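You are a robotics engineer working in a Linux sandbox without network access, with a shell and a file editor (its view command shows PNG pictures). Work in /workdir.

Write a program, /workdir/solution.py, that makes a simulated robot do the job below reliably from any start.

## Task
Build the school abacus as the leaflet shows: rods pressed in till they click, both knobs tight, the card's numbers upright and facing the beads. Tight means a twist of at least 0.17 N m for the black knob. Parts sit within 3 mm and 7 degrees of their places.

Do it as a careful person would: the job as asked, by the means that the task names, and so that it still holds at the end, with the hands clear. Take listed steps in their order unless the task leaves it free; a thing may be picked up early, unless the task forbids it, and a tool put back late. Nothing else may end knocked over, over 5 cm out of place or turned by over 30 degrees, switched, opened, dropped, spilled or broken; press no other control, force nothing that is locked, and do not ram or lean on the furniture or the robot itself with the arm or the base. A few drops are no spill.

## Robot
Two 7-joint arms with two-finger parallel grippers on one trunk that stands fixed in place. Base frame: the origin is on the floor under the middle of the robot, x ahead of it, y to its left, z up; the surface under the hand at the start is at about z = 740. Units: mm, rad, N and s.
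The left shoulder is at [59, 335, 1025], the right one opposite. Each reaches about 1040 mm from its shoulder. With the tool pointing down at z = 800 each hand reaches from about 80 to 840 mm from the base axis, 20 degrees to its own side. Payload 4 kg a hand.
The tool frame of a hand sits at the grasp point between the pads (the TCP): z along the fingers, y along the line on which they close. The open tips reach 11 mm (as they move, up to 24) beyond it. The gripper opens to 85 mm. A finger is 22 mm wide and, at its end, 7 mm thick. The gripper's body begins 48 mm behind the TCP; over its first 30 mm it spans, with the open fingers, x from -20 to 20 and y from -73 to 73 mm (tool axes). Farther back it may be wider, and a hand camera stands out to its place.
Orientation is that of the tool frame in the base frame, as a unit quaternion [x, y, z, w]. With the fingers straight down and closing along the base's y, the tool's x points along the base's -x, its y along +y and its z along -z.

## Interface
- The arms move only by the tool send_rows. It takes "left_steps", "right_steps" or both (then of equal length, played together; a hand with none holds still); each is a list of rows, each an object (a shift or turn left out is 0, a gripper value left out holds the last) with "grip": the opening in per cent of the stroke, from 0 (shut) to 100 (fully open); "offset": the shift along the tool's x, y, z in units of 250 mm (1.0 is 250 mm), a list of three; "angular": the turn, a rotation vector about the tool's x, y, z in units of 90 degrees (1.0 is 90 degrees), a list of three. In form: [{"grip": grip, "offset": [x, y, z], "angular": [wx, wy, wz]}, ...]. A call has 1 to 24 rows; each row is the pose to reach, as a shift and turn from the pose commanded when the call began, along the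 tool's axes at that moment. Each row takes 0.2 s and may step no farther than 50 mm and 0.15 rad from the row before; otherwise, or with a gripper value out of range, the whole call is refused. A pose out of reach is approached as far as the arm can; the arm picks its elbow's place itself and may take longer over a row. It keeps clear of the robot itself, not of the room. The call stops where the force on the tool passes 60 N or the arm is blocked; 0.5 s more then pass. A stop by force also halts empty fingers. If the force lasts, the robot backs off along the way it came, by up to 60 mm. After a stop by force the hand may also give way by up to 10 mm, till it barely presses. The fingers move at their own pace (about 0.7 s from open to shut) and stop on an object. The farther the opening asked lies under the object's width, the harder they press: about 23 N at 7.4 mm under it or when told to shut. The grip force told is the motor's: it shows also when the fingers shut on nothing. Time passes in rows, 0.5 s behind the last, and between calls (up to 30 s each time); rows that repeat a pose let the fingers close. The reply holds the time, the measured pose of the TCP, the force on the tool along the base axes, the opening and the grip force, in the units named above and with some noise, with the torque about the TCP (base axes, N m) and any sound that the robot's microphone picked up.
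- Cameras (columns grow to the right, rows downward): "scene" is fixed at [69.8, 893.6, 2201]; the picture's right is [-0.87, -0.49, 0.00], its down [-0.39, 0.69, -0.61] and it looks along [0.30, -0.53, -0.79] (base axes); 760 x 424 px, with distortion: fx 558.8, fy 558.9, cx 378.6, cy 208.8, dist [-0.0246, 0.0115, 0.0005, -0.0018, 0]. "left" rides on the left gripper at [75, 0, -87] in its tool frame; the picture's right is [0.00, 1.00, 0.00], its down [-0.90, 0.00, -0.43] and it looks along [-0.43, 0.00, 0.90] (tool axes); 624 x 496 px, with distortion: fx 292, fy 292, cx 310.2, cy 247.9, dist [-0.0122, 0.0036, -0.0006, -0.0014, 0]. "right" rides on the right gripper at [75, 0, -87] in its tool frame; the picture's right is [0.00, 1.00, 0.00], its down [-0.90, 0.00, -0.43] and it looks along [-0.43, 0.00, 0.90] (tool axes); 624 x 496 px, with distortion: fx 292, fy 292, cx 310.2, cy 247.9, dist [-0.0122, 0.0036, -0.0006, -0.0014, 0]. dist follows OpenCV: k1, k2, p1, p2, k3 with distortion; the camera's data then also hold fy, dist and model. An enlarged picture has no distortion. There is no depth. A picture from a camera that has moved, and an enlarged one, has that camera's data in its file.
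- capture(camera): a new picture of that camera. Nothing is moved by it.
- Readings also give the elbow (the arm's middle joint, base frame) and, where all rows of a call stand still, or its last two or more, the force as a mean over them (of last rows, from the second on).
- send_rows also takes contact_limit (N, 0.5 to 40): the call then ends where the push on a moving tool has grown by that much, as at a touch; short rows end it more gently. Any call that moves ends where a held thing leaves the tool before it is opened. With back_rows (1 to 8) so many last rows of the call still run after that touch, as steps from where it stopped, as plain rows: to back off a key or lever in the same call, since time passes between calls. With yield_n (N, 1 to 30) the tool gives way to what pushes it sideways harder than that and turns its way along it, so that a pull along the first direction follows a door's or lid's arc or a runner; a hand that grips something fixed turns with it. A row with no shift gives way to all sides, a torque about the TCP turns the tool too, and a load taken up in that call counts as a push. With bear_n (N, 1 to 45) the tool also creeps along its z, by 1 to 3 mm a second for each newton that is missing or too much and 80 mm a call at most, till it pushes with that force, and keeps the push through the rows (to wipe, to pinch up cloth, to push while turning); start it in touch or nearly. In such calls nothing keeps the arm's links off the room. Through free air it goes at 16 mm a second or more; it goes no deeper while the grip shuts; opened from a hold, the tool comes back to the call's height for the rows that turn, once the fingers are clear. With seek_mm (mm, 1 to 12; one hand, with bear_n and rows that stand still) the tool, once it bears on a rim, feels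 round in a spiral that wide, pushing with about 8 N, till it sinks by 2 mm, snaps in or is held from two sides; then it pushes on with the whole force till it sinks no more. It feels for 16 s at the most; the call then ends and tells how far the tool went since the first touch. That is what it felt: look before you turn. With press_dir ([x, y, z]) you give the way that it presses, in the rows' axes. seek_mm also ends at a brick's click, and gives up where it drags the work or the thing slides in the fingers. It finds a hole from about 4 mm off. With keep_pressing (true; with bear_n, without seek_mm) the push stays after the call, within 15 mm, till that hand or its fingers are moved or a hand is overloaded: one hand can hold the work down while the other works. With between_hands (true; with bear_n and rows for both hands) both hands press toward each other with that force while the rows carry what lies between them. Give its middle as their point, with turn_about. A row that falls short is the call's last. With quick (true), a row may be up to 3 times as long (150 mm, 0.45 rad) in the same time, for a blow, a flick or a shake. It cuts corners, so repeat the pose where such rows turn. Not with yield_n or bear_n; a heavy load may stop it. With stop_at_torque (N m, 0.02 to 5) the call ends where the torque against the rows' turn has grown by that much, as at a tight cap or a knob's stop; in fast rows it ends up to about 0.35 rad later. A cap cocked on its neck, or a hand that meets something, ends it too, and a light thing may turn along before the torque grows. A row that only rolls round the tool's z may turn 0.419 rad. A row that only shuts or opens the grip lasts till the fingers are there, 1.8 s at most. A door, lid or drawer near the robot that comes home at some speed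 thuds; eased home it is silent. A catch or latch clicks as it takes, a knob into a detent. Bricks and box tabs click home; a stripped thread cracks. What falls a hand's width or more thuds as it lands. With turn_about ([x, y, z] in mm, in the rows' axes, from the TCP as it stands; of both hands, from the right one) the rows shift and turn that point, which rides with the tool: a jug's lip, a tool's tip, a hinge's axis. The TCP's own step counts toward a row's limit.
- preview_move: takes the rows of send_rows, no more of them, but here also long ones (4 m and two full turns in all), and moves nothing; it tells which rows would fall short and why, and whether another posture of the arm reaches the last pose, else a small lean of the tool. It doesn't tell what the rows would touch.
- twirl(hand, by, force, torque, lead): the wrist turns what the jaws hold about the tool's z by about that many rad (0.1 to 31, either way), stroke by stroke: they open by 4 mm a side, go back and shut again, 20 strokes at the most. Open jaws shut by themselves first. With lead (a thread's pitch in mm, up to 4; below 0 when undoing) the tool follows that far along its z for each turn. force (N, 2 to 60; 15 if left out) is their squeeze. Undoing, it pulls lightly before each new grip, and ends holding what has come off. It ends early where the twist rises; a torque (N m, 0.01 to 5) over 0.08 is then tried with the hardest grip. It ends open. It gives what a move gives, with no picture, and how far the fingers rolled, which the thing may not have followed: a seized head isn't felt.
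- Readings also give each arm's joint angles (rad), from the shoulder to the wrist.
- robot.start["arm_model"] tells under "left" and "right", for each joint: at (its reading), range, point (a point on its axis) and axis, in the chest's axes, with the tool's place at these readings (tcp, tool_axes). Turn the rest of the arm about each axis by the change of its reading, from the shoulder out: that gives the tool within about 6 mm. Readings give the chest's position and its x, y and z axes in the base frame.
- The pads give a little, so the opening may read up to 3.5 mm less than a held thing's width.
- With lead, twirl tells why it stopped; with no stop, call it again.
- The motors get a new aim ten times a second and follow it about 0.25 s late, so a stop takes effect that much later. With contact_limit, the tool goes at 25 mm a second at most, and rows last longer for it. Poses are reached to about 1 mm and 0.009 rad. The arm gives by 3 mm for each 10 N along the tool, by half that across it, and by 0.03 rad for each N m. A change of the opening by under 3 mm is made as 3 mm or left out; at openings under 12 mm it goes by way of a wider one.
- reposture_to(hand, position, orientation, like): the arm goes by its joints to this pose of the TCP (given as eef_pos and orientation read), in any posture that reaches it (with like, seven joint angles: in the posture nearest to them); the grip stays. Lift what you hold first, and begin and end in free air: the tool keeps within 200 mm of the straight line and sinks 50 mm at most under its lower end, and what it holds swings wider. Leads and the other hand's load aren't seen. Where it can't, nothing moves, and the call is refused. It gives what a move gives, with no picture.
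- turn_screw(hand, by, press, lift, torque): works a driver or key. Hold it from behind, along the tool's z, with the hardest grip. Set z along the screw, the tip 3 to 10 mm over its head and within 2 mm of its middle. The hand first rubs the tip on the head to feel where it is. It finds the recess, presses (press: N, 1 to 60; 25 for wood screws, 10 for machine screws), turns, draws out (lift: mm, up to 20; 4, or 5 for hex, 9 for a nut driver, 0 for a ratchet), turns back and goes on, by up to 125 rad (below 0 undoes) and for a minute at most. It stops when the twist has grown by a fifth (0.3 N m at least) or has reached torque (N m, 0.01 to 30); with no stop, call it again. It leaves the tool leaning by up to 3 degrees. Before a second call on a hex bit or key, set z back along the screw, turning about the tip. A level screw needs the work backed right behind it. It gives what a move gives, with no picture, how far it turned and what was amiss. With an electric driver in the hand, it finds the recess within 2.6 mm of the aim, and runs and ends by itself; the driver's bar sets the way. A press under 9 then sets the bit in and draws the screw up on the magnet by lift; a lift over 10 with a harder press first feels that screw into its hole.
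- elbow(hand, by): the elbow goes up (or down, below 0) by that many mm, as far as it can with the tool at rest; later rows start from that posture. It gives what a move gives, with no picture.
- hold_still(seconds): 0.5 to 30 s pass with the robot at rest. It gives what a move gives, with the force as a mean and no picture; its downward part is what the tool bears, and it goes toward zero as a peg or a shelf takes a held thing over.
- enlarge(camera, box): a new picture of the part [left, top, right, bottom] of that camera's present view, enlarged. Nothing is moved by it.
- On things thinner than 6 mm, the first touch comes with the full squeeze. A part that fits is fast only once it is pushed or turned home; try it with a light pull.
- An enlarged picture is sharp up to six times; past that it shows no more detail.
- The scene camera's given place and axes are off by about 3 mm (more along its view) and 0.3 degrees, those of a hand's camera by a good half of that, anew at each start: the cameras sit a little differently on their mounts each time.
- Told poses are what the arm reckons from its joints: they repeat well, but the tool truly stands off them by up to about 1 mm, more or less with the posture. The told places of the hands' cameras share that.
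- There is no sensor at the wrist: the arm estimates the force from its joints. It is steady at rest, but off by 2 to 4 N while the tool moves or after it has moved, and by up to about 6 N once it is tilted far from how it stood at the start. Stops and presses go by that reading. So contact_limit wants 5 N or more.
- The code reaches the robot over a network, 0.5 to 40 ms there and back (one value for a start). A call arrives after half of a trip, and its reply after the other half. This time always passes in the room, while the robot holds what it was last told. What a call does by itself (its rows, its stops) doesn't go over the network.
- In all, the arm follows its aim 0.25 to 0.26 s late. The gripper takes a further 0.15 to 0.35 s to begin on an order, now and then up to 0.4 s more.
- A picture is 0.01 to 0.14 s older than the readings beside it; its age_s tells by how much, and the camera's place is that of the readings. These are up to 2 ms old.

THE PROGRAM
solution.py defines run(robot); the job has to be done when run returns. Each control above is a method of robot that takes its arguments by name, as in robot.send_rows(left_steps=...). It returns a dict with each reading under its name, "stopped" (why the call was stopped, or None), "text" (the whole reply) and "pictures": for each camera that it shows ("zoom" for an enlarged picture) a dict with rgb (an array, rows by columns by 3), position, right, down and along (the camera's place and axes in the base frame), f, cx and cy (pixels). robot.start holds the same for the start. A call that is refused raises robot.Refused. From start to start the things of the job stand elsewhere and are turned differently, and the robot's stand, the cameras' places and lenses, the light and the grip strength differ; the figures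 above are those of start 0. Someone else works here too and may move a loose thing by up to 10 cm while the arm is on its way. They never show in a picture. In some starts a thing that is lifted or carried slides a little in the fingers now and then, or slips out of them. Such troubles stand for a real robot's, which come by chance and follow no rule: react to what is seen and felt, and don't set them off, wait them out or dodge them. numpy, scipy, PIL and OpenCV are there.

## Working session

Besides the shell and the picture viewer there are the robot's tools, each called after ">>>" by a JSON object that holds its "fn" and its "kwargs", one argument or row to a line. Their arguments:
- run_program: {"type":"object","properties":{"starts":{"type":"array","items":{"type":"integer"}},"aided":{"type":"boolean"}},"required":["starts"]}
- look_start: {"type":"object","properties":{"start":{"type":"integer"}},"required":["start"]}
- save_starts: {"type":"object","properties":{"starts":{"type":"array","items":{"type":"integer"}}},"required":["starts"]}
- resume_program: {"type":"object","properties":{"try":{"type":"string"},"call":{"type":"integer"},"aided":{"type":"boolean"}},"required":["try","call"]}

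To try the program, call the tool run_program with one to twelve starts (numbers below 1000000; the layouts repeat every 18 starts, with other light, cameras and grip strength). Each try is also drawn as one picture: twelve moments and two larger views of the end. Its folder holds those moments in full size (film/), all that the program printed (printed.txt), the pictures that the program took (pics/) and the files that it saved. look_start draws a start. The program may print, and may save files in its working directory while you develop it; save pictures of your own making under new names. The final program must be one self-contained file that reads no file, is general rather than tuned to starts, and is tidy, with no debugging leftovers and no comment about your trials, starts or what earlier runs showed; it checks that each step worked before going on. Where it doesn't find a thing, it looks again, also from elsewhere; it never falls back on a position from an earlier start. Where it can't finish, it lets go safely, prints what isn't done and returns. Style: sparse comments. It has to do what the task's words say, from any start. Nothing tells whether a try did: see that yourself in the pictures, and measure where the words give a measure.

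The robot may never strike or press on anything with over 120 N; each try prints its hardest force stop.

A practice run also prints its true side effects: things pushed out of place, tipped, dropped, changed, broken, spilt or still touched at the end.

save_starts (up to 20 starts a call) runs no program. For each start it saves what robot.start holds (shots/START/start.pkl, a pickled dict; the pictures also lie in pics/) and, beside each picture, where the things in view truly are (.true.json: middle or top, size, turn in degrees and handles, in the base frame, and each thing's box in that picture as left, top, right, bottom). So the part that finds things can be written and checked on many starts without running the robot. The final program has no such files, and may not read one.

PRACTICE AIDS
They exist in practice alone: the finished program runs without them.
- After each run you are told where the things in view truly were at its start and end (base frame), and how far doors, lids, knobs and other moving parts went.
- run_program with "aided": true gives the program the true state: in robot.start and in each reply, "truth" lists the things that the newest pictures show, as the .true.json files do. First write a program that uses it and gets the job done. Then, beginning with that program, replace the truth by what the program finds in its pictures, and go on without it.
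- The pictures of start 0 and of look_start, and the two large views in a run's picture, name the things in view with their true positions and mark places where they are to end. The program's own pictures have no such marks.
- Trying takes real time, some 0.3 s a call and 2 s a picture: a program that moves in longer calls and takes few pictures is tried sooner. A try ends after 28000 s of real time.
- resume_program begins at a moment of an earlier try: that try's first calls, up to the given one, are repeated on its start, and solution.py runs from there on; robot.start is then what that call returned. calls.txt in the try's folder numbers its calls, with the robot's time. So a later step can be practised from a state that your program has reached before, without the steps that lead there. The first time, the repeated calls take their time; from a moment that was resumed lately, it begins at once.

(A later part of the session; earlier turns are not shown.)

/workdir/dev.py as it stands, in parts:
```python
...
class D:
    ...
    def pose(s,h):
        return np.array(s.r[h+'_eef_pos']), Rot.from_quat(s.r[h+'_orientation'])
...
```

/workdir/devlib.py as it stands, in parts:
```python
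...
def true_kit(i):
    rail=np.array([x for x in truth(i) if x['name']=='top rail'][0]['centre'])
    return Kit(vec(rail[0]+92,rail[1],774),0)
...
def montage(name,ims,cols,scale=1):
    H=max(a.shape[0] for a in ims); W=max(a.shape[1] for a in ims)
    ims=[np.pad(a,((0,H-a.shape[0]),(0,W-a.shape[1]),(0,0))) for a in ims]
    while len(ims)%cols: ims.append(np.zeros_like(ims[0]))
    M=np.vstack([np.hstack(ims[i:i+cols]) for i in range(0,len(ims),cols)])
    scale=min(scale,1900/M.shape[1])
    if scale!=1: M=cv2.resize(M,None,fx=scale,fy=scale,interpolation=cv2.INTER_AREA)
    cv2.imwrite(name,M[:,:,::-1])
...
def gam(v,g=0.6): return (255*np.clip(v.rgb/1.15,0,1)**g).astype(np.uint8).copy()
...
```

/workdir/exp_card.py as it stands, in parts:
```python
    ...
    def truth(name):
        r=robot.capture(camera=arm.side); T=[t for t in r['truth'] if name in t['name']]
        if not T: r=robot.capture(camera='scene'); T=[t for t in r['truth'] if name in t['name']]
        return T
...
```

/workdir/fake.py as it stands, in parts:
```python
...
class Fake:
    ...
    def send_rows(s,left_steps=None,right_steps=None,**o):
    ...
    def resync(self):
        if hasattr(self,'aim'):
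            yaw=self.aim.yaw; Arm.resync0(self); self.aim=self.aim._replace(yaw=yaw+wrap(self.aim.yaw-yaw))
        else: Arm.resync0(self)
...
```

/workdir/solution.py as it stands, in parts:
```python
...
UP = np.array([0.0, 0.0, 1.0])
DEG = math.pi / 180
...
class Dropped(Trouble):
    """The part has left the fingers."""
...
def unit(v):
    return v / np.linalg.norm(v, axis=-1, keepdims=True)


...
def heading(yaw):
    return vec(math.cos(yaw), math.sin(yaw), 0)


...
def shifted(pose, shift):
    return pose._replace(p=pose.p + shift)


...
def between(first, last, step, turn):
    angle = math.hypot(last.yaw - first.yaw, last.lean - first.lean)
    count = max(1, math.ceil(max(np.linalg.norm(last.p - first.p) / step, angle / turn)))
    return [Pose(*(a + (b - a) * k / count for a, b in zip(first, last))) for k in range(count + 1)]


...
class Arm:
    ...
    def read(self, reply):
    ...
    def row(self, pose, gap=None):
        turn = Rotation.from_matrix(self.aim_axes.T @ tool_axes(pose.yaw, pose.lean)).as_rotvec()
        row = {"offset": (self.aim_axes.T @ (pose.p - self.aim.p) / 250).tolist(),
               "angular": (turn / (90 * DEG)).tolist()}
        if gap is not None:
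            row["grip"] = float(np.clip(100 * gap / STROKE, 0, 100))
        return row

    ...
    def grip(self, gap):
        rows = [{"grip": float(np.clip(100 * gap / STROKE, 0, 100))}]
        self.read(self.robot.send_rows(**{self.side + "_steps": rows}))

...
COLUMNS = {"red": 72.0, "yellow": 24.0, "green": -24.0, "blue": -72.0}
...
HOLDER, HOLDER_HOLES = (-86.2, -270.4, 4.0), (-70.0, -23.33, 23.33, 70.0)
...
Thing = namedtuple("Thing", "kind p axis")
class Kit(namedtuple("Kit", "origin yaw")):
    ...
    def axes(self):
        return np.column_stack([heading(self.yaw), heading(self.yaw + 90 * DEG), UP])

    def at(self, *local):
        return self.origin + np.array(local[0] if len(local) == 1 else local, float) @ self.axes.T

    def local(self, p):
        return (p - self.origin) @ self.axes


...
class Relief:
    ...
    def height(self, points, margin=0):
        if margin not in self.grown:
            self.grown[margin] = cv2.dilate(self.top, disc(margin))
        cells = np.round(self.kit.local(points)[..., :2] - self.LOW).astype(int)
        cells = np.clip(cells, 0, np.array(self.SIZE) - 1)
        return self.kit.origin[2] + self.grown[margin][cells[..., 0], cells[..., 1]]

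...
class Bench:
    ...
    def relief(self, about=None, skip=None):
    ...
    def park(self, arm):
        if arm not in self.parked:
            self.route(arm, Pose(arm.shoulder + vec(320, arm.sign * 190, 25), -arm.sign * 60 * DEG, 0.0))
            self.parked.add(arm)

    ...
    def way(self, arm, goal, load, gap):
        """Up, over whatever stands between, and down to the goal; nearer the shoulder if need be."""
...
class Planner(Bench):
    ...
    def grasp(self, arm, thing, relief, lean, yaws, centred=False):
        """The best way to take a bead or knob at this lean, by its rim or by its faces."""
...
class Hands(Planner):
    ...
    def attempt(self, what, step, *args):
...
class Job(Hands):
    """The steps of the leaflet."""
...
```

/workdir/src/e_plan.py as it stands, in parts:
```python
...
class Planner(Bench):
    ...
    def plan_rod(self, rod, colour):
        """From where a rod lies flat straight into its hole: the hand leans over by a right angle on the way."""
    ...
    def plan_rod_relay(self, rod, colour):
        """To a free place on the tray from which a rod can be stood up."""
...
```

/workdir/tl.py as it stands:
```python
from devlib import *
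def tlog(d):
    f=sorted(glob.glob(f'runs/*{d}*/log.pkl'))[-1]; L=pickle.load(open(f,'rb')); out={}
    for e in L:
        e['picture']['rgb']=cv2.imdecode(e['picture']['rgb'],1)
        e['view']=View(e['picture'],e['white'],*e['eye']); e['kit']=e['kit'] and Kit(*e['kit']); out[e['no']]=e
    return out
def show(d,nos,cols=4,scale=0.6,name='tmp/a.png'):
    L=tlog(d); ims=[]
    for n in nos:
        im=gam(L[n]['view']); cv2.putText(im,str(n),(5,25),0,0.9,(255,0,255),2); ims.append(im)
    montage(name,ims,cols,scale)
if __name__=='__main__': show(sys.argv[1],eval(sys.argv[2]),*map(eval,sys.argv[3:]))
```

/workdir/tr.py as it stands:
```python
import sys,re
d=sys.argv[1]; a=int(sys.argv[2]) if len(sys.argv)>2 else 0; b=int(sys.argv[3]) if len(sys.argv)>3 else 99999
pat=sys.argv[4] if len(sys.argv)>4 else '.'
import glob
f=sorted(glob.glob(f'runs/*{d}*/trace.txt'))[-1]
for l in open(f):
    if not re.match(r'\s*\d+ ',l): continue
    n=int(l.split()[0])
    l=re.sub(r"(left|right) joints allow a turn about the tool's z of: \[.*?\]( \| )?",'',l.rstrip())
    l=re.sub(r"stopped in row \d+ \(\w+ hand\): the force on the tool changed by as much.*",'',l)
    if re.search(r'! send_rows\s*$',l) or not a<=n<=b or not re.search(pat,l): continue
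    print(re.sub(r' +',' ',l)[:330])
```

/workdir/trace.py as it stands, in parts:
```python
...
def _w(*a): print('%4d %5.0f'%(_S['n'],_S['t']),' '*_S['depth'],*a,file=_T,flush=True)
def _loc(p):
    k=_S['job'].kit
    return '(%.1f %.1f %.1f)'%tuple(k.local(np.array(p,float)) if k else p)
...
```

```bash
cd /workdir; cat > t_rp.py <<'E'
from fake import *
rng=np.random.default_rng(int(sys.argv[1]))
for i in (0,1,2,3,5,7,9,13):
    job=Job(Fake(i)); job.kit=kit=true_kit(i)
    for t in truth(i):
        if 'bead' in t['name']: job.loose.append(Thing(t['name'].split()[0],np.array(t['centre'],float),None))
    for k,c in enumerate(COLUMNS):
        job.rods=set(list(COLUMNS)[:k]); job.spare_rods=HOLDER_HOLES[:3-k]; R=job.relief()
        while True:
            p=kit.at(rng.uniform(-140,40),rng.uniform(-340,80),0); a=heading(rng.uniform(-3.2,3.2)); s=np.arange(-45,46,3.)
            h=R.height(p+np.outer(s,a),2)+3
            if h.max()>790: continue
            best=max(((h[x]*s[y]-h[y]*s[x])/(s[y]-s[x]),(h[y]-h[x])/(s[y]-s[x])) for x in range(15) for y in range(16,31))
            p[2]=best[0]; a=unit(a+best[1]*UP); break
        rod=Thing('rod',p,a); t0=time.time(); d=job.plan_rod(rod,c); r=None if d else job.plan_rod_relay(rod,c); P=d or r
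        print(i,kit.origin[:2],c,kit.local(p).round(),a.round(2),'direct' if d else 'relay' if r else 'NONE',P and (P.grasp.arm.side,round(P.cost,1),round(P.grasp.cost,1),P.grasp.gap,round(P.grasp.pose.yaw/DEG),round(P.grasp.pose.lean/DEG),'->',kit.local(P.above.p).round(),round(P.above.yaw/DEG),round(P.above.lean/DEG)),'%.1fs'%(time.time()-t0),flush=True)
E
python3 t_rp.py 0
cat > exp_drop.py <<'E'


_c0=Job.carry; _done=set()
def _carry(s,goal,slide=0.0):
    arm=s.held.grasp.arm
    if s.held.socket==26 and len(s.rods) not in _done:
        _done.add(len(s.rods)); rng=np.random.default_rng(int(abs(s.kit.origin[0]*1000))+len(s.rods))
        load=s.held.load; load=np.concatenate([load,load-slide*arm.aim_axes[2]])
        stops=[arm.aim]+s.way(arm,shifted(goal,slide*UP),load,None)
        path=[p for a,b in zip(stops,stops[1:]) for p in between(a,b,35,0.125)[1:]]
        k=int(rng.integers(1,len(path)+1)); rows=[arm.row(p,None if j<k-2 else 14) for j,p in enumerate(path[:k+2])]
        arm.read(s.robot.send_rows(**{arm.side+'_steps':rows[:24]})); arm.resync(); arm.grip(0); _w('DROPPED',k,len(path),_loc(arm.p))
        raise Dropped('on purpose')
    return _c0(s,goal,slide)
Job.carry=_carry
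_t0=Job.take
def _take(s,grasp,*a):
    _t0(s,grasp,*a)
Job.take=_take
_f0=Job.feel_in
def _feel(s,*a):
    arm=s.held.grasp.arm; r=s.robot.capture(camera=arm.side); T=[t for t in r.get('truth',[]) if 'rod' in t['name']]
    p=arm.p+arm.axes@s.held.grasp.hold
    T=[t for t in T if np.linalg.norm(p-t['centre'])<30]
    _w('HELD',[(np.round(t['centre']-p,1),t['tilt'],t['foot_top_z']) for t in T])
    return _f0(s,*a)
Job.feel_in=_feel
def run(robot):
    job = Job(robot)
    steps = [("finding the kit", job.set_up)]
    steps += [(f"standing the {colour} column's rod", job.stand_rod, colour) for colour in COLUMNS]
    steps += [(f"pressing in the {colour} column's rod", job.press_rod, colour) for colour in reversed(COLUMNS)]
    try:
        while steps:
            job.attempt(*steps[0])
            steps.pop(0)
    except (Trouble, robot.Refused):
        print("Not done: " + "; ".join(step[0] for step in steps))
    for arm in job.arms: job.park(arm)
E
cat src/*.py exp_drop.py trace.py > solution.py
```

```text
0 [552. -60.] red [ -25. -227.   -6.] [-0.94 -0.19  0.28] NONE None 2.8s
0 [552. -60.] yellow [-137.    2.  -14.] [-0.82  0.45 -0.35] relay ('left', 0.7, 1.1, 18, -29, 20, '->', array([-60., 209.,  20.]), -105, 0) 4.4s
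0 [552. -60.] green [-31. -34.   3.] [0.96 0.28 0.  ] direct ('left', np.float64(0.8), 0.4, 18, 16, 55, '->', array([ -8., -29.,  85.]), -150, -35) 0.8s
0 [552. -60.] blue [28.  3.  3.] [-1.    0.04  0.  ] relay ('right', 0.3, 2.0, 18, -2, -5, '->', array([90.,  1., 23.]), 105, -5) 4.5s
1 [602. -60.] red [  14. -326.  -19.] [0.1  0.99 0.  ] direct ('right', np.float64(2.6), 2.4, 18, -96, -35, '->', array([-22.,  78.,  81.]), -15, 55) 0.6s
1 [602. -60.] yellow [-108.   23.   -3.] [0.83 0.22 0.51] relay ('left', 0.8, 0.8, 18, 15, 31, '->', array([ 23., 234.,  17.]), -15, 0) 4.0s
1 [602. -60.] green [ -86. -162.  -19.] [-0.99 -0.12  0.  ] relay ('right', np.float64(0.9), 2.0, 18, 7, 0, '->', array([ -21., -272.,   22.]), -75, 0) 4.3s
1 [602. -60.] blue [-118.  -58.   -9.] [0.55 0.76 0.35] relay ('left', 0.7, 1.1, 18, -126, -6, '->', array([  8., 239.,  22.]), -105, 15) 4.3s
2 [502.  90.] red [ -29. -179.  -19.] [-1.   -0.04  0.  ] relay ('left', 0.4, 2.0, 18, 2, 0, '->', array([105., -60.,  22.]), -75, 0) 5.4s
2 [502.  90.] yellow [ 37. -52.   3.] [0.57 0.82 0.  ] direct ('left', np.float64(2.0), 2.0, 18, -125, 65, '->', array([-9.,  9., 75.]), -120, -25) 0.7s
2 [502.  90.] green [ -16. -177.  -13.] [-0.69 -0.72 -0.13] relay ('right', 0.4, 0.8, 18, 46, 8, '->', array([ 90., -60.,  17.]), 75, 0) 4.4s
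2 [502.  90.] blue [-53.  34.   2.] [-0.93  0.36 -0.06] relay ('left', 0.4, 0.8, 18, -21, 3, '->', array([105., -60.,  17.]), -75, 0) 4.4s
3 [602. -10.] red [ -76. -100.   -4.] [ 0.4  -0.86 -0.32] relay ('right', np.float64(0.6), 1.0, 18, 115, 3, '->', array([ 93., -78.,  21.]), 135, -15) 2.7s
3 [602. -10.] yellow [ -33. -198.  -19.] [ 0.77 -0.64  0.  ] relay ('right', 0.9, 2.0, 18, -40, 0, '->', array([ -15., -270.,   22.]), -45, 0) 3.8s
3 [602. -10.] green [  20. -245.  -19.] [0.7  0.71 0.  ] relay ('right', np.float64(0.4), 2.0, 18, 45, 15, '->', array([89., -4., 24.]), 75, 15) 3.5s
3 [602. -10.] blue [-125.   10.  -19.] [-0.26  0.96  0.  ] direct ('right', np.float64(2.9), np.float64(2.4), 18, 105, -35, '->', array([-22., -66.,  81.]), -15, 55) 0.3s
5 [552. 140.] red [-97.  28.  -1.] [-0.95 -0.31  0.  ] direct ('left', np.float64(0.8), np.float64(0.6), 18, 18, 55, '->', array([ 0., 63., 85.]), -90, -35) 0.8s
5 [552. 140.] yellow [ -79. -277.    7.] [ 0.95 -0.31  0.  ] direct ('right', np.float64(2.6), np.float64(2.0), 18, -18, 55, '->', array([-19.,  29.,  85.]), 165, -35) 0.5s
5 [552. 140.] green [   3. -243.  -19.] [-0.96 -0.27  0.  ] direct ('left', np.float64(2.7), 2.2, 18, -164, -35, '->', array([-20., -35.,  81.]), 30, 55) 0.5s
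5 [552. 140.] blue [ -67. -257.    5.] [-0.76 -0.44  0.48] relay ('left', 0.3, np.float64(0.9), 18, -150, 28, '->', array([ 96., -23.,  17.]), -75, 0) 3.7s
7 [602.  90.] red [ -36. -215.  -19.] [0.45 0.89 0.  ] relay ('right', 0.6, 2.2, 18, 63, 10, '->', array([ -28., -182.,   24.]), 135, 10) 2.7s
7 [602.  90.] yellow [-104.   56.   -1.] [ 0.65 -0.76  0.  ] direct ('right', np.float64(2.0), np.float64(1.7), 18, 131, -25, '->', array([-18.,  29.,  79.]), -15, 65) 0.4s
7 [602.  90.] green [-121.  -76.  -10.] [-0.83  0.36 -0.43] relay ('left', np.float64(0.4), 1.1, 18, -23, 20, '->', array([92., 69., 21.]), -105, -5) 3.0s
7 [602.  90.] blue [-61.  61.   2.] [ 1.   -0.    0.06] relay ('left', 0.4, 0.8, 18, 0, 3, '->', array([90., 60., 17.]), -105, 0) 3.4s
9 [552. -60.] red [-63. -80.   1.] [-1.   -0.03 -0.06] relay ('left', 0.7, 0.8, 18, 2, 3, '->', array([-60., 210.,  17.]), -105, 0) 2.9s
9 [552. -60.] yellow [  31. -147.   -2.] [-0.07  0.93  0.36] NONE None 2.0s
9 [552. -60.] green [ -50. -118.  -19.] [-0.26  0.97  0.  ] relay ('right', 0.3, 2.2, 18, 105, 45, '->', array([104., -21.,  23.]), 105, 45) 3.4s
9 [552. -60.] blue [-65. -32. -19.] [0.22 0.98 0.  ] NONE None 1.9s
13 [552. -10.] red [  28. -292.  -19.] [0.1  0.99 0.  ] direct ('right', np.float64(3.0), 2.0, 18, 84, 55, '->', array([-20.,  72.,  85.]), 180, -35) 0.2s
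13 [552. -10.] yellow [-113.   69.    0.] [-0.8   0.6   0.03] relay ('left', 0.4, 1.5, 18, -37, -2, '->', array([90., 60., 21.]), -105, 0) 3.3s
13 [552. -10.] green [ -43. -154.  -19.] [-0.93  0.37  0.  ] direct ('right', np.float64(5.0), 4.6, 13, 158, -35, '->', array([-22., -18.,  81.]), -15, 55) 0.2s
13 [552. -10.] blue [-133.  -33.  -14.] [0.7  0.63 0.35] relay ('right', 0.4, 1.0, 18, 42, 15, '->', array([ 91., -88.,  20.]), 75, -5) 2.5s
```

>>> {"fn": "run_program", "kwargs": {
  "starts": [37,38,40,43],
  "aided": true
}}

```text
start 37: the program ran to its end; ended at 816 s after 389 calls; force stops 0; side effects: none; picture: runs/021_start37/film.png
truly, at the start (base frame, mm): red bead middle [548.0, 156.0, 759.0], turned -8.0 degrees; red bead middle [781.0, 230.0, 747.0], turned -179.0 degrees; red bead middle [485.0, 365.0, 747.0], turned -101.0 degrees; yellow bead middle [599.0, 346.0, 747.0], turned 136.0 degrees; yellow bead middle [496.0, 175.0, 759.0], turned 156.0 degrees; green bead middle [731.0, 313.0, 759.0], turned -148.0 degrees; green bead middle [492.0, 292.0, 759.0], turned -46.0 degrees; green bead middle [650.0, 366.0, 747.0], turned -119.0 degrees; green bead middle [721.0, 63.0, 759.0], turned 87.0 degrees; blue bead middle [720.0, -68.0, 759.0], turned -62.0 degrees; blue bead middle [690.0, 154.0, 759.0], turned -23.0 degrees; top rail middle [510.0, -60.0, 765.0], turned -90.0 degrees; number card middle [693.0, -330.0, 814.0], turned -90.0 degrees; steel rod middle [517.0, -261.0, 798.0], turned -90.0 degrees; steel rod middle [517.0, -307.0, 798.0], turned -90.0 degrees; steel rod middle [517.0, -354.0, 798.0], turned -90.0 degrees
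truly, at the end (base frame, mm): red bead middle [548.0, 156.0, 759.0], turned -8.0 degrees; red bead middle [781.0, 230.0, 747.0], turned -179.0 degrees; red bead middle [485.0, 365.0, 747.0], turned -101.0 degrees; yellow bead middle [599.0, 346.0, 747.0], turned 136.0 degrees; yellow bead middle [496.0, 175.0, 759.0], turned 156.0 degrees; green bead middle [731.0, 313.0, 759.0], turned -148.0 degrees; green bead middle [492.0, 292.0, 759.0], turned -46.0 degrees; green bead middle [650.0, 366.0, 747.0], turned -119.0 degrees; green bead middle [721.0, 63.0, 759.0], turned 87.0 degrees; blue bead middle [720.0, -68.0, 759.0], turned -62.0 degrees; blue bead middle [690.0, 154.0, 759.0], turned -23.0 degrees; top rail middle [510.0, -60.0, 765.0], turned -90.0 degrees; number card middle [696.0, -330.0, 814.0], turned -90.0 degrees; steel rod middle [602.0, 12.0, 806.0], turned 14.0 degrees; steel rod middle [602.0, -36.0, 806.0], turned 30.0 degrees; steel rod middle [602.0, -84.0, 806.0], turned 90.0 degrees
on purpose
standing the red column's rod: the rod is not in its hole
on purpose
standing the yellow column's rod: the rod is not in its hole
standing the yellow column's rod: the fallen rod cannot be taken up
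standing the yellow column's rod: the part has slipped out of the fingers
on purpose
standing the green column's rod: the rod is not in its hole
standing the green column's rod: the fallen rod cannot be taken up
on purpose
standing the blue column's rod: the rod is not in its hole
real 1701 sim 815.7 calls 389

start 38: the program ran to its end; ended at 277 s after 148 calls; force stops 0; side effects: none; picture: runs/021_start38/film.png
truly, at the start (base frame, mm): red bead middle [664.0, 239.0, 747.0], turned -116.0 degrees; red bead middle [627.0, 408.0, 759.0], turned 25.0 degrees; red bead middle [515.0, 487.0, 747.0], turned 7.0 degrees; yellow bead middle [386.0, 329.0, 759.0], turned 150.0 degrees; yellow bead middle [578.0, 490.0, 747.0], turned -120.0 degrees; green bead middle [627.0, 495.0, 747.0], turned -166.0 degrees; green bead middle [348.0, 126.0, 747.0], turned 18.0 degrees; green bead middle [623.0, 102.0, 759.0], turned 69.0 degrees; green bead middle [614.0, 238.0, 759.0], turned 6.0 degrees; blue bead middle [607.0, 173.0, 759.0], turned -44.0 degrees; blue bead middle [545.0, 263.0, 759.0], turned -22.0 degrees; top rail middle [410.0, 90.0, 765.0], turned -90.0 degrees; number card middle [593.0, -180.0, 814.0], turned -90.0 degrees; steel rod middle [417.0, -111.0, 798.0], turned -90.0 degrees; steel rod middle [417.0, -157.0, 798.0], turned -90.0 degrees; steel rod middle [417.0, -204.0, 798.0], turned -90.0 degrees
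truly, at the end (base frame, mm): red bead middle [664.0, 239.0, 747.0], turned -116.0 degrees; red bead middle [627.0, 408.0, 759.0], turned 25.0 degrees; red bead middle [515.0, 487.0, 747.0], turned 7.0 degrees; yellow bead middle [386.0, 329.0, 759.0], turned 150.0 degrees; yellow bead middle [578.0, 490.0, 747.0], turned -120.0 degrees; green bead middle [627.0, 495.0, 747.0], turned -166.0 degrees; green bead middle [348.0, 126.0, 747.0], turned 18.0 degrees; green bead middle [623.0, 102.0, 759.0], turned 69.0 degrees; green bead middle [614.0, 238.0, 759.0], turned 6.0 degrees; blue bead middle [607.0, 173.0, 759.0], turned -44.0 degrees; blue bead middle [545.0, 263.0, 759.0], turned -22.0 degrees; top rail middle [410.0, 90.0, 765.0], turned -90.0 degrees; number card middle [593.0, -180.0, 814.0], turned -90.0 degrees; steel rod middle [427.0, 45.0, 755.0], turned -12.0 degrees; steel rod middle [417.0, -157.0, 798.0], turned -90.0 degrees; steel rod middle [417.0, -204.0, 798.0], turned -90.0 degrees
on purpose
standing the red column's rod: the rod is not in its hole
standing the red column's rod: the fallen rod cannot be taken up
standing the red column's rod: the fallen rod cannot be taken up
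standing the red column's rod: the fallen rod cannot be taken up
standing the red column's rod: the fallen rod cannot be taken up
standing the red column's rod: the fallen rod cannot be taken up
Not done: standing the red column's rod; standing the yellow column's rod; standing the green column's rod; standing the blue column's rod; pressing in the blue column's rod; pressing in the green column's rod; pressing in the yellow column's rod; pressing in the red column's rod
real 520 sim 277.0 calls 148

start 40: the program ran to its end; ended at 438 s after 226 calls; force stops 0; side effects: none; picture: runs/021_start40/film.png
truly, at the start (base frame, mm): red bead middle [457.0, 233.0, 753.0], turned 77.0 degrees; red bead middle [779.0, 383.0, 747.0], turned -178.0 degrees; red bead middle [453.0, 478.0, 747.0], turned 68.0 degrees; yellow bead middle [701.0, 66.0, 759.0], turned 171.0 degrees; yellow bead middle [694.0, 188.0, 759.0], turned 83.0 degrees; green bead middle [732.0, 395.0, 759.0], turned 32.0 degrees; green bead middle [454.0, 121.0, 747.0], turned 28.0 degrees; green bead middle [584.0, 374.0, 759.0], turned -81.0 degrees; green bead middle [696.0, 464.0, 759.0], turned -54.0 degrees; blue bead middle [648.0, 383.0, 759.0], turned -97.0 degrees; blue bead middle [451.0, 315.0, 747.0], turned -56.0 degrees; top rail middle [510.0, 90.0, 765.0], turned -90.0 degrees; number card middle [693.0, -180.0, 814.0], turned -90.0 degrees; steel rod middle [516.0, -111.0, 798.0], turned -90.0 degrees; steel rod middle [516.0, -157.0, 798.0], turned -90.0 degrees; steel rod middle [516.0, -204.0, 798.0], turned -90.0 degrees
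truly, at the end (base frame, mm): red bead middle [457.0, 233.0, 753.0], turned 77.0 degrees; red bead middle [779.0, 383.0, 747.0], turned -178.0 degrees; red bead middle [453.0, 478.0, 747.0], turned 68.0 degrees; yellow bead middle [701.0, 66.0, 759.0], turned 171.0 degrees; yellow bead middle [694.0, 188.0, 759.0], turned 83.0 degrees; green bead middle [732.0, 395.0, 759.0], turned 32.0 degrees; green bead middle [454.0, 121.0, 747.0], turned 28.0 degrees; green bead middle [584.0, 374.0, 759.0], turned -80.0 degrees; green bead middle [696.0, 464.0, 759.0], turned -54.0 degrees; blue bead middle [648.0, 383.0, 759.0], turned -96.0 degrees; blue bead middle [451.0, 315.0, 747.0], turned -56.0 degrees; top rail middle [510.0, 90.0, 765.0], turned -90.0 degrees; number card middle [693.0, -180.0, 814.0], turned -90.0 degrees; steel rod middle [522.0, 124.0, 755.0], turned -23.0 degrees; steel rod middle [516.0, -157.0, 798.0], turned -90.0 degrees; steel rod middle [516.0, -204.0, 798.0], turned -90.0 degrees
on purpose
standing the red column's rod: the rod is not in its hole
standing the red column's rod: the grip missed
standing the red column's rod: the grip missed
standing the red column's rod: the grip missed
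standing the red column's rod: the grip missed
standing the red column's rod: the grip missed
Not done: standing the red column's rod; standing the yellow column's rod; standing the green column's rod; standing the blue column's rod; pressing in the blue column's rod; pressing in the green column's rod; pressing in the yellow column's rod; pressing in the red column's rod
real 684 sim 438.0 calls 226

start 43: the program ran to its end; ended at 383 s after 179 calls; force stops 0; side effects: none; picture: runs/021_start43/film.png
truly, at the start (base frame, mm): red bead middle [590.0, 489.0, 747.0], turned -120.0 degrees; red bead middle [766.0, 309.0, 747.0], turned 118.0 degrees; red bead middle [452.0, 258.0, 747.0], turned 110.0 degrees; yellow bead middle [634.0, 331.0, 759.0], turned 12.0 degrees; yellow bead middle [664.0, 483.0, 753.0], turned 12.0 degrees; green bead middle [805.0, 395.0, 747.0], turned 142.0 degrees; green bead middle [662.0, 280.0, 759.0], turned -31.0 degrees; green bead middle [506.0, 395.0, 759.0], turned 113.0 degrees; green bead middle [450.0, 457.0, 747.0], turned -21.0 degrees; blue bead middle [731.0, 49.0, 759.0], turned 98.0 degrees; blue bead middle [687.0, 369.0, 759.0], turned 159.0 degrees; top rail middle [510.0, 90.0, 765.0], turned -90.0 degrees; number card middle [693.0, -180.0, 814.0], turned -90.0 degrees; steel rod middle [516.0, -111.0, 798.0], turned -90.0 degrees; steel rod middle [516.0, -157.0, 798.0], turned -90.0 degrees; steel rod middle [516.0, -204.0, 798.0], turned -90.0 degrees
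truly, at the end (base frame, mm): red bead middle [590.0, 489.0, 747.0], turned -120.0 degrees; red bead middle [766.0, 309.0, 747.0], turned 118.0 degrees; red bead middle [452.0, 258.0, 747.0], turned 110.0 degrees; yellow bead middle [634.0, 331.0, 759.0], turned 12.0 degrees; yellow bead middle [664.0, 483.0, 753.0], turned 12.0 degrees; green bead middle [662.0, 280.0, 759.0], turned -31.0 degrees; green bead middle [506.0, 395.0, 759.0], turned 113.0 degrees; green bead middle [450.0, 457.0, 747.0], turned -21.0 degrees; blue bead middle [731.0, 49.0, 759.0], turned 98.0 degrees; blue bead middle [687.0, 369.0, 759.0], turned 159.0 degrees; top rail middle [510.0, 90.0, 765.0], turned -90.0 degrees; number card middle [693.0, -180.0, 814.0], turned -90.0 degrees; steel rod middle [513.0, -112.0, 798.0], turned -81.0 degrees; steel rod middle [516.0, -157.0, 798.0], turned -90.0 degrees; steel rod middle [516.0, -204.0, 798.0], turned -90.0 degrees; steel rod middle [516.0, -251.0, 798.0], turned -90.0 degrees
on purpose
standing the red column's rod: the rod is not in its hole
standing the red column's rod: the fallen rod cannot be taken up
standing the red column's rod: the fallen rod cannot be taken up
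standing the red column's rod: the fallen rod cannot be taken up
standing the red column's rod: the fallen rod cannot be taken up
standing the red column's rod: the fallen rod cannot be taken up
Not done: standing the red column's rod; standing the yellow column's rod; standing the green column's rod; standing the blue column's rod; pressing in the blue column's rod; pressing in the green column's rod; pressing in the yellow column's rod; pressing in the red column's rod
real 757 sim 383.2 calls 179
```

```bash
cd /workdir; python3 tr.py 021_start37 0 999 "DROPPED|rod|HELD|take|feel_in =|XX|WRIST|untangle|! " | cut -c1-230
```

```text
 28 47 attempt standing the red column's rod . red
 31 54 take G[r c0.0 (-86.3 -200.5 36.0) y90 l0 hold[0. 0. 0.] gap26] . 34 26
 35 64 ! send_rows heard: thud
 36 66 DROPPED 12 15 (-0.4 72.1 142.5)
 36 66 XX carry Dropped('on purpose')
 53 96 spot_rods pic53 rod(18.8 113.6 -20.0) t90/66
 60 109 spot_rods pic56 rod(-1.6 98.5 -20.0) t90/65
 60 109 spot_rods pic58 rod(5.0 64.3 -20.0) t90/67
 60 109 spot_rods pic60 rod(2.8 101.0 -20.0) t90/65
 60 109 fit_rod pic56 -> rod(7.5 97.8 3.0) t90/65 err=[-0.6 1.5 0.5] t90
 60 109 find_rod = rod(7.5 97.8 3.0) t90/65
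 63 119 take G[l c2.0 (-1.0 78.7 25.2) y-115 l-25 hold[-8.9 -0. 30. ] gap18] . 25
 69 135 HELD [(array([-0.3, -0.2, -0.4]), 180, [826.0, 918.0])]
 72 144 feel_in = (-19.4 59.8 53.0)
 74 146 attempt standing the yellow column's rod . yellow
 75 152 WRIST left [ 0.4 0.31 1.26 1.68 2.84 -1.37 -1.19] (-220.4 585.1 275.6)
 78 160 take G[r c0.0 (-85.9 -246.7 36.0) y90 l0 hold[0. 0. 0.] gap26] . 34 26
 82 170 ! send_rows heard: thud, thud
 83 172 DROPPED 12 15 (0.7 24.1 143.3)
 83 172 XX carry Dropped('on purpose')
 89 185 untangle l
 103 213 spot_rods pic103 rod(23.2 42.9 -20.0) t90/62
 109 223 spot_rods pic105 rod(5.7 32.6 -20.0) t90/63
 109 223 spot_rods pic107 rod(6.9 11.0 -20.0) t90/65
 109 223 spot_rods pic109 rod(0.7 34.9 -20.0) t90/65
 109 223 fit_rod pic105 -> rod(12.1 31.6 5.0) t92/63 err=[0.4 0.9 2. ] t90
 109 223 find_rod = rod(12.1 31.6 5.0) t92/63
 109 223 plan_rod_relay = P[c0.6 G[r c1.1 (11.7 30.8 23.4) y63 l3 hold[-0.2 -0. 19.6] gap18] above (90.4 -91.5 20.6) y105 l5 sink 20]
 110 234 take G[r c1.1 (11.7 30.8 23.4) y63 l3 hold[-0.2 -0. 19.6] gap18] . 25
 123 254 spot_rods pic119 rod(92.6 -92.2 -20.0) t90/105
 123 254 spot_rods pic121 rod(87.5 -88.3 -20.0) t90/104 rod(141.9 -126.2 -20.0) t90/89
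 123 254 spot_rods pic123 rod(88.1 -91.7 -20.0) t90/105
 123 254 fit_rod pic119 -> rod(89.8 -92.7 -14.1) t88/105 err=[ 0.3 -2.3 4.9] t90
 123 254 plan_rod_relay = P[c0.6 G[r c1.0 (89.9 -93.2 1.9) y105 l2 hold[-0. 0. 16.4] gap18] above (90.0 -90.0 17.4) y105 l0 sink 20]
 124 266 take G[r c1.0 (89.9 -93.2 1.9) y105 l2 hold[-0. 0. 16.4] gap18] . 25
 139 291 spot_rods pic135 rod(91.9 -87.3 -20.0) t90/106
 139 291 spot_rods pic137 rod(89.0 -89.7 -20.0) t90/105
 139 291 spot_rods pic139 rod(88.9 -89.5 -20.0) t90/105
 139 291 fit_rod pic135 -> rod(90.1 -88.2 -15.7) t91/105 err=[0.6 1.2 3.3] t90
 139 291 plan_rod_relay = P[c0.6 G[r c1.2 (90.0 -87.9 1.0) y105 l-1 hold[ 0. -0. 17.9] gap18] above (90.0 -90.0 18.9) y105 l0 sink 20]
 140 304 take G[r c1.2 (90.0 -87.9 1.0) y105 l-1 hold[ 0. -0. 17.9] gap18] . 25
 153 323 spot_rods pic149 rod(92.3 -89.1 -20.0) t90/105
 153 323 spot_rods pic151 rod(89.3 -91.1 -20.0) t90/105
 153 323 spot_rods pic153 rod(88.6 -90.7 -20.0) t90/105
 153 323 fit_rod pic149 -> rod(89.9 -91.0 -16.0) t87/104 err=[ 0.4 -0.6 3. ] t90
 165 349 spot_rods pic165 rod(93.1 -89.5 -20.0) t90/103
 171 358 spot_rods pic167 rod(90.6 -94.2 -20.0) t90/105
 171 358 spot_rods pic169 rod(106.9 -227.2 -20.0) t90/90 rod(91.3 -94.2 -20.0) t90/107 rod(100.5 -243.2 -20.0) t90/90
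 171 358 spot_rods pic171 rod(88.5 -91.3 -20.0) t90/104
 171 358 fit_rod pic167 -> rod(91.0 -92.2 -14.4) t87/104 err=[ 1.5 -1.8 4.6] t90
 171 358 find_rod = rod(91.0 -92.2 -14.4) t87/104
 171 358 plan_rod_relay = P[c0.6 G[r c1.1 (91.2 -93.0 1.6) y104 l3 hold[-0. -0. 16.9] gap18] above (90.0 -90.0 17.9) y105 l0 sink 20]
 172 370 take G[r c1.1 (91.2 -93.0 1.6) y104 l3 hold[-0. -0. 16.9] gap18] . 25
 175 374 XX take Dropped('the part has slipped out of the fingers')
 189 398 spot_rods pic189 rod(99.5 -88.7 -20.0) t90/107
 195 407 spot_rods pic191 rod(94.2 -86.7 -20.0) t90/105
 195 407 spot_rods pic193 rod(95.3 -89.8 -20.0) t90/106
 195 407 spot_rods pic195 rod(95.0 -86.1 -20.0) t90/106
 195 407 fit_rod pic191 -> rod(95.2 -89.4 -19.0) t90/106 err=[-0.4 0. 0. ] t90
 195 407 find_rod = rod(95.2 -89.4 -19.0) t90/106
 199 419 take G[r c3.1 (85.2 -55.9 2.8) y106 l-35 hold[-15.6 0. 39. ] gap18] . 25
 205 431 HELD [(array([-0.6, 0.2, 0.2]), 0, [826.0, 918.0])]
 209 441 feel_in = (6.5 2.1 68.3)
 211 443 attempt standing the green column's rod . green
 214 450 take G[r c0.0 (-86.8 -294.3 36.0) y90 l0 hold[0. 0. 0.] gap26] . 34 26
 218 458 ! send_rows heard: thud
 219 460 DROPPED 11 15 (-0.2 -23.6 175.7)
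 219 460 XX carry Dropped('on purpose')
 236 490 spot_rods pic236 rod(-1.6 -47.1 -20.0) t90/70
 241 500 WRIST right [ 1.09 0.66 0.56 1.99 -0.26 0.23 -0.44] (-104.5 -4.9 47.2)
 242 500 spot_rods pic238 rod(-12.1 -38.4 -20.0) t90/69
 242 500 spot_rods pic240 rod(-18.1 -60.6 -20.0) t90/72
 242 500 spot_rods pic242 rod(-1.9 -58.6 -20.0) t90/72 rod(4.9 -43.0 -20.0) t90/69
 242 500 fit_rod pic238 -> rod(-8.6 -44.0 3.0) t90/71 err=[0.5 1.1 0. ] t90
 242 500 find_rod = rod(-8.6 -44.0 3.0) t90/71
 242 500 plan_rod_relay = P[c0.7 G[r c2.0 (-8.6 -44.0 22.8) y71 l0 hold[ 0. 0. 21.] gap18] above (90.0 -90.0 22.0) y105 l0 sink 20]
 243 511 take G[r c2.0 (-8.6 -44.0 22.8) y71 l0 hold[ 0. 0. 21.] gap18] . 25
 256 533 spot_rods pic252 rod(93.7 -91.8 -20.0) t90/106
 256 533 spot_rods pic254 rod(89.5 -90.8 -20.0) t90/105
 256 533 spot_rods pic256 rod(88.9 -90.5 -20.0) t90/105
 256 533 fit_rod pic252 -> rod(91.1 -89.9 -15.4) t91/105 err=[1.2 0.5 3.6] t90
 256 533 plan_rod_relay = P[c0.7 G[r c1.2 (91.0 -89.6 1.0) y105 l-1 hold[ 0. 0. 17.7] gap18] above (90.0 -90.0 18.7) y105 l0 sink 20]
 257 545 take G[r c1.2 (91.0 -89.6 1.0) y105 l-1 hold[ 0. 0. 17.7] gap18] . 25
 271 568 spot_rods pic267 rod(91.8 -87.9 -20.0) t90/105
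 271 568 spot_rods pic269 rod(88.5 -90.5 -20.0) t90/104
 271 568 spot_rods pic271 rod(88.4 -90.3 -20.0) t90/105
 271 568 fit_rod pic267 -> rod(89.7 -89.5 -15.3) t91/105 err=[-0.1 0.9 3.7] t90
 271 568 plan_rod_relay = P[c0.7 G[r c1.2 (89.7 -89.2 1.0) y105 l-1 hold[ 0. -0. 17.5] gap18] above (90.0 -90.0 18.5) y105 l0 sink 20]
 272 579 take G[r c1.2 (89.7 -89.2 1.0) y105 l-1 hold[ 0. -0. 17.5] gap18] . 25
 285 599 spot_rods pic281 rod(91.9 -89.7 -20.0) t90/105
 285 599 spot_rods pic283 rod(89.2 -91.2 -20.0) t90/105
 285 599 spot_rods pic285 rod(88.2 -90.1 -20.0) t90/104
 285 599 fit_rod pic281 -> rod(90.4 -90.4 -16.3) t92/104 err=[0.5 1. 2.7] t90
 297 625 spot_rods pic297 rod(93.9 -90.0 -20.0) t90/106
 303 634 spot_rods pic299 rod(106.4 -229.4 -20.0) t90/90 rod(90.4 -94.7 -20.0) t90/106 rod(100.0 -234.7 -20.0) t90/90
 303 634 spot_rods pic301 rod(91.3 -90.1 -20.0) t90/106
 303 634 spot_rods pic303 rod(89.3 -92.2 -20.0) t90/105
 303 634 fit_rod pic299 -> rod(90.0 -94.0 -19.0) t90/106 err=[ 0.2 -2.5 0. ] t90
 303 634 find_rod = rod(90.0 -94.0 -19.0) t90/106
 306 648 take G[r c2.6 (84.9 -73.2 3.2) y106 l-25 hold[-8.9 0. 30. ] gap18] . 25
 310 658 WRIST right [ 1.21 0.78 0.52 2.07 -1.19 -0.58 0.21] (-17.7 -21.3 117.9)
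 312 658 HELD [(array([ 0.5, -0.6, 2.6]), 0, [828.0, 920.0])]
 315 667 feel_in = (-21.9 -18.0 51.2)
 317 669 attempt standing the blue column's rod . blue
 317 669 untangle r
 323 688 take G[r c0.0 (-86.3 -340.4 36.0) y90 l0 hold[0. 0. 0.] gap26] . 34 26
 328 697 DROPPED 2 16 (-86.4 -339.9 197.1)
 328 697 XX carry Dropped('on purpose')
 345 726 spot_rods pic345
 347 729 spot_rods pic347 rod(112.4 -214.7 -20.0) t90/90
 350 737 spot_rods pic350
 352 740 spot_rods pic352
 355 747 spot_rods pic355 rod(177.9 -309.9 -20.0) t90/90 rod(178.5 -125.9 -20.0) t90/90
 357 751 spot_rods pic357
 359 753 spot_rods pic359 rod(89.9 -306.0 -20.0) t90/90
 361 757 spot_rods pic361
 361 757 find_rod = None
 364 766 take G[r c0.0 (-85.8 -340.8 36.0) y90 l0 hold[0. 0. 0.] gap26] . 34 26
 369 777 HELD []
 372 785 feel_in = (0.3 -72.1 45.0)
 374 788 attempt pressing in the blue column's rod . blue
 378 795 ! send_rows heard: snap | 
 379 796 attempt pressing in the green column's rod . green
 381 800 ! send_rows heard: snap | 
 382 801 attempt pressing in the yellow column's rod . yellow
 384 805 ! send_rows heard: snap | 
 385 806 attempt pressing in the red column's rod . red
 387 810 ! send_rows heard: snap | 
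```

```bash
cd /workdir; for s in 38 40 43; do echo == $s; python3 tr.py 021_start$s 28 100 "DROPPED|rod|HELD|take|feel_in =|XX|WRIST|untangle|! " | cut -c1-200; done
```

```text
== 38
 28 50 attempt standing the red column's rod . red
 32 60 take G[l c0.0 (-84.7 -200.8 36.0) y-90 l0 hold[0. 0. 0.] gap26] . 34 26
 36 70 ! send_rows heard: thud
 37 71 DROPPED 8 15 (-28.7 -18.5 175.5)
 37 71 XX carry Dropped('on purpose')
 53 94 spot_rods pic53 rod(-73.0 -35.2 -20.0) t90/78 rod(114.2 -175.4 -20.0) t90/6
 59 107 WRIST left [-0.2 0.52 -0.58 2.44 0.46 -0.07 0.31] (-129.5 63.8 47.1)
 60 107 spot_rods pic56 rod(-74.7 -45.2 -20.0) t90/78
 60 107 spot_rods pic58 rod(-73.5 -43.3 -20.0) t90/78
 60 107 spot_rods pic60 rod(-72.5 -42.2 -20.0) t90/79
 60 107 fit_rod pic56 -> rod(-73.6 -43.7 -19.0) t90/79 err=[1.3 1.6 0.2] t90
 60 107 find_rod = rod(-73.6 -43.7 -19.0) t90/79
 60 107 plan_rod_relay = None
 60 107 untangle l
 74 132 spot_rods pic74 rod(-70.3 -24.2 -20.0) t90/79 rod(124.3 -174.4 -20.0) t90/6
 80 143 WRIST left [-0.27 0.53 -0.63 2.44 0.13 -0.06 0.68] (-127.6 74.7 47.0)
 81 143 spot_rods pic77 rod(-74.7 -44.8 -20.0) t90/78
 81 143 spot_rods pic79 rod(-73.0 -42.0 -20.0) t90/80
 81 143 spot_rods pic81 rod(-72.7 -43.5 -20.0) t90/79
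 81 143 fit_rod pic77 -> rod(-73.7 -44.1 -19.0) t90/78 err=[1.2 1.1 0.2] t90
 81 143 find_rod = rod(-73.7 -44.1 -19.0) t90/78
 81 143 plan_rod_relay = None
 81 143 untangle l
 95 172 spot_rods pic95 rod(-74.8 -43.6 -20.0) t90/77
== 40
 28 48 attempt standing the red column's rod . red
 32 61 take G[l c0.0 (-85.7 -200.2 36.0) y-90 l0 hold[0. 0. 0.] gap26] . 34 26
 36 70 ! send_rows heard: thud
 37 71 DROPPED 9 15 (-19.0 11.4 176.7)
 37 71 XX carry Dropped('on purpose')
 53 95 spot_rods pic53
 55 98 spot_rods pic55
 58 105 spot_rods pic58
 60 108 spot_rods pic60
 63 115 spot_rods pic63 rod(169.2 -307.9 -20.0) t90/90 rod(169.7 -125.7 -20.0) t90/90 rod(168.5 -265.6 -20.0) t90/89
 65 119 spot_rods pic65
 68 127 spot_rods pic68 rod(81.0 -305.5 -20.0) t90/90
 70 131 spot_rods pic70
 70 131 find_rod = None
 73 140 take G[l c0.0 (-86.2 -200.7 36.0) y-90 l0 hold[0. 0. 0.] gap26] . 34 26
 77 147 XX take Missed('the grip missed')
 88 164 spot_rods pic88
 90 167 spot_rods pic90
 93 174 spot_rods pic93
 95 178 spot_rods pic95
 98 184 spot_rods pic98 rod(168.1 -309.3 -20.0) t90/91
 100 187 spot_rods pic100
== 43
 29 56 attempt standing the red column's rod . red
 33 70 take G[l c0.0 (-85.6 -200.1 36.0) y-90 l0 hold[0. 0. 0.] gap26] . 34 26
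 38 78 DROPPED 2 15 (-85.6 -200.0 175.9)
 38 78 XX carry Dropped('on purpose')
 54 104 spot_rods pic54
 56 106 spot_rods pic56
 59 114 spot_rods pic59 rod(140.5 -153.6 -20.0) t90/91
 61 122 ! send_rows right hand out of reach, approached as far as the arm can: row 12 (row 12: joint 1 at its end (1 is at the shoulder); short by 5.0 mm and 0.0 rad) | 
 61 122 untangle r
 62 123 ! send_rows right hand out of reach, approached as far as the arm can: row 1 (row 1: joint 1 at its end (1 is at the shoulder); short by 10.0 mm and 0.0 rad) | 
 70 139 spot_rods pic66 rod(240.9 -229.0 -20.0) t90/89 rod(177.3 -150.5 -20.0) t90/88 rod(142.5 -208.4 -20.0) t90/90 rod(205.0 -302.1 -20.0) t90/144
 70 139 spot_rods pic68 rod(58.5 -108.9 -20.0) t90/90 rod(247.0 -154.3 -20.0) t90/88 rod(142.0 -199.7 -20.0) t90/90
 70 139 spot_rods pic70 rod(141.9 -228.0 -20.0) t90/90
 70 139 fit_rod pic66 -> rod(180.2 -150.9 -25.0) t91/87 err=[268.3 51.2 -48.7] t6
 70 139 find_rod = rod(180.2 -150.9 -25.0) t91/87
 70 139 plan_rod_relay = None
 82 168 spot_rods pic82
 84 170 spot_rods pic84 rod(142.2 -246.6 -20.0) t90/90
 90 179 spot_rods pic86 rod(177.1 -175.3 -20.0) t90/87 rod(143.8 -228.2 -20.0) t90/91
 90 179 spot_rods pic88 rod(176.6 -193.6 -20.0) t90/88 rod(174.7 -241.6 -20.0) t90/87 rod(143.7 -283.7 -20.0) t90/90
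 90 179 spot_rods pic90 rod(142.8 -237.3 -20.0) t90/90
 90 179 fit_rod pic86 -> rod(173.8 -183.1 -12.7) t108/80 err=[261.9 19.1 -36.4] t6
 90 179 find_rod = rod(173.8 -183.1 -12.7) t108/80
 90 179 plan_rod_relay = None
```

```bash
cd /workdir; python3 - <<'E'
from tl import *
ims=[]
for s,nos in ((37,[119,121,123,191]),(38,[53,56,58,60]),(40,[53,58,63,68]),(43,[54,59,66,68])):
    L=tlog(f'021_start{s}')
    for n in nos:
        im=gam(L[n]['view']); cv2.putText(im,'%d/%d'%(s,n),(5,25),0,0.9,(255,0,255),2); ims.append(im)
montage('tmp/a.png',ims,4,0.7)
E
```

```text
(no output)
```

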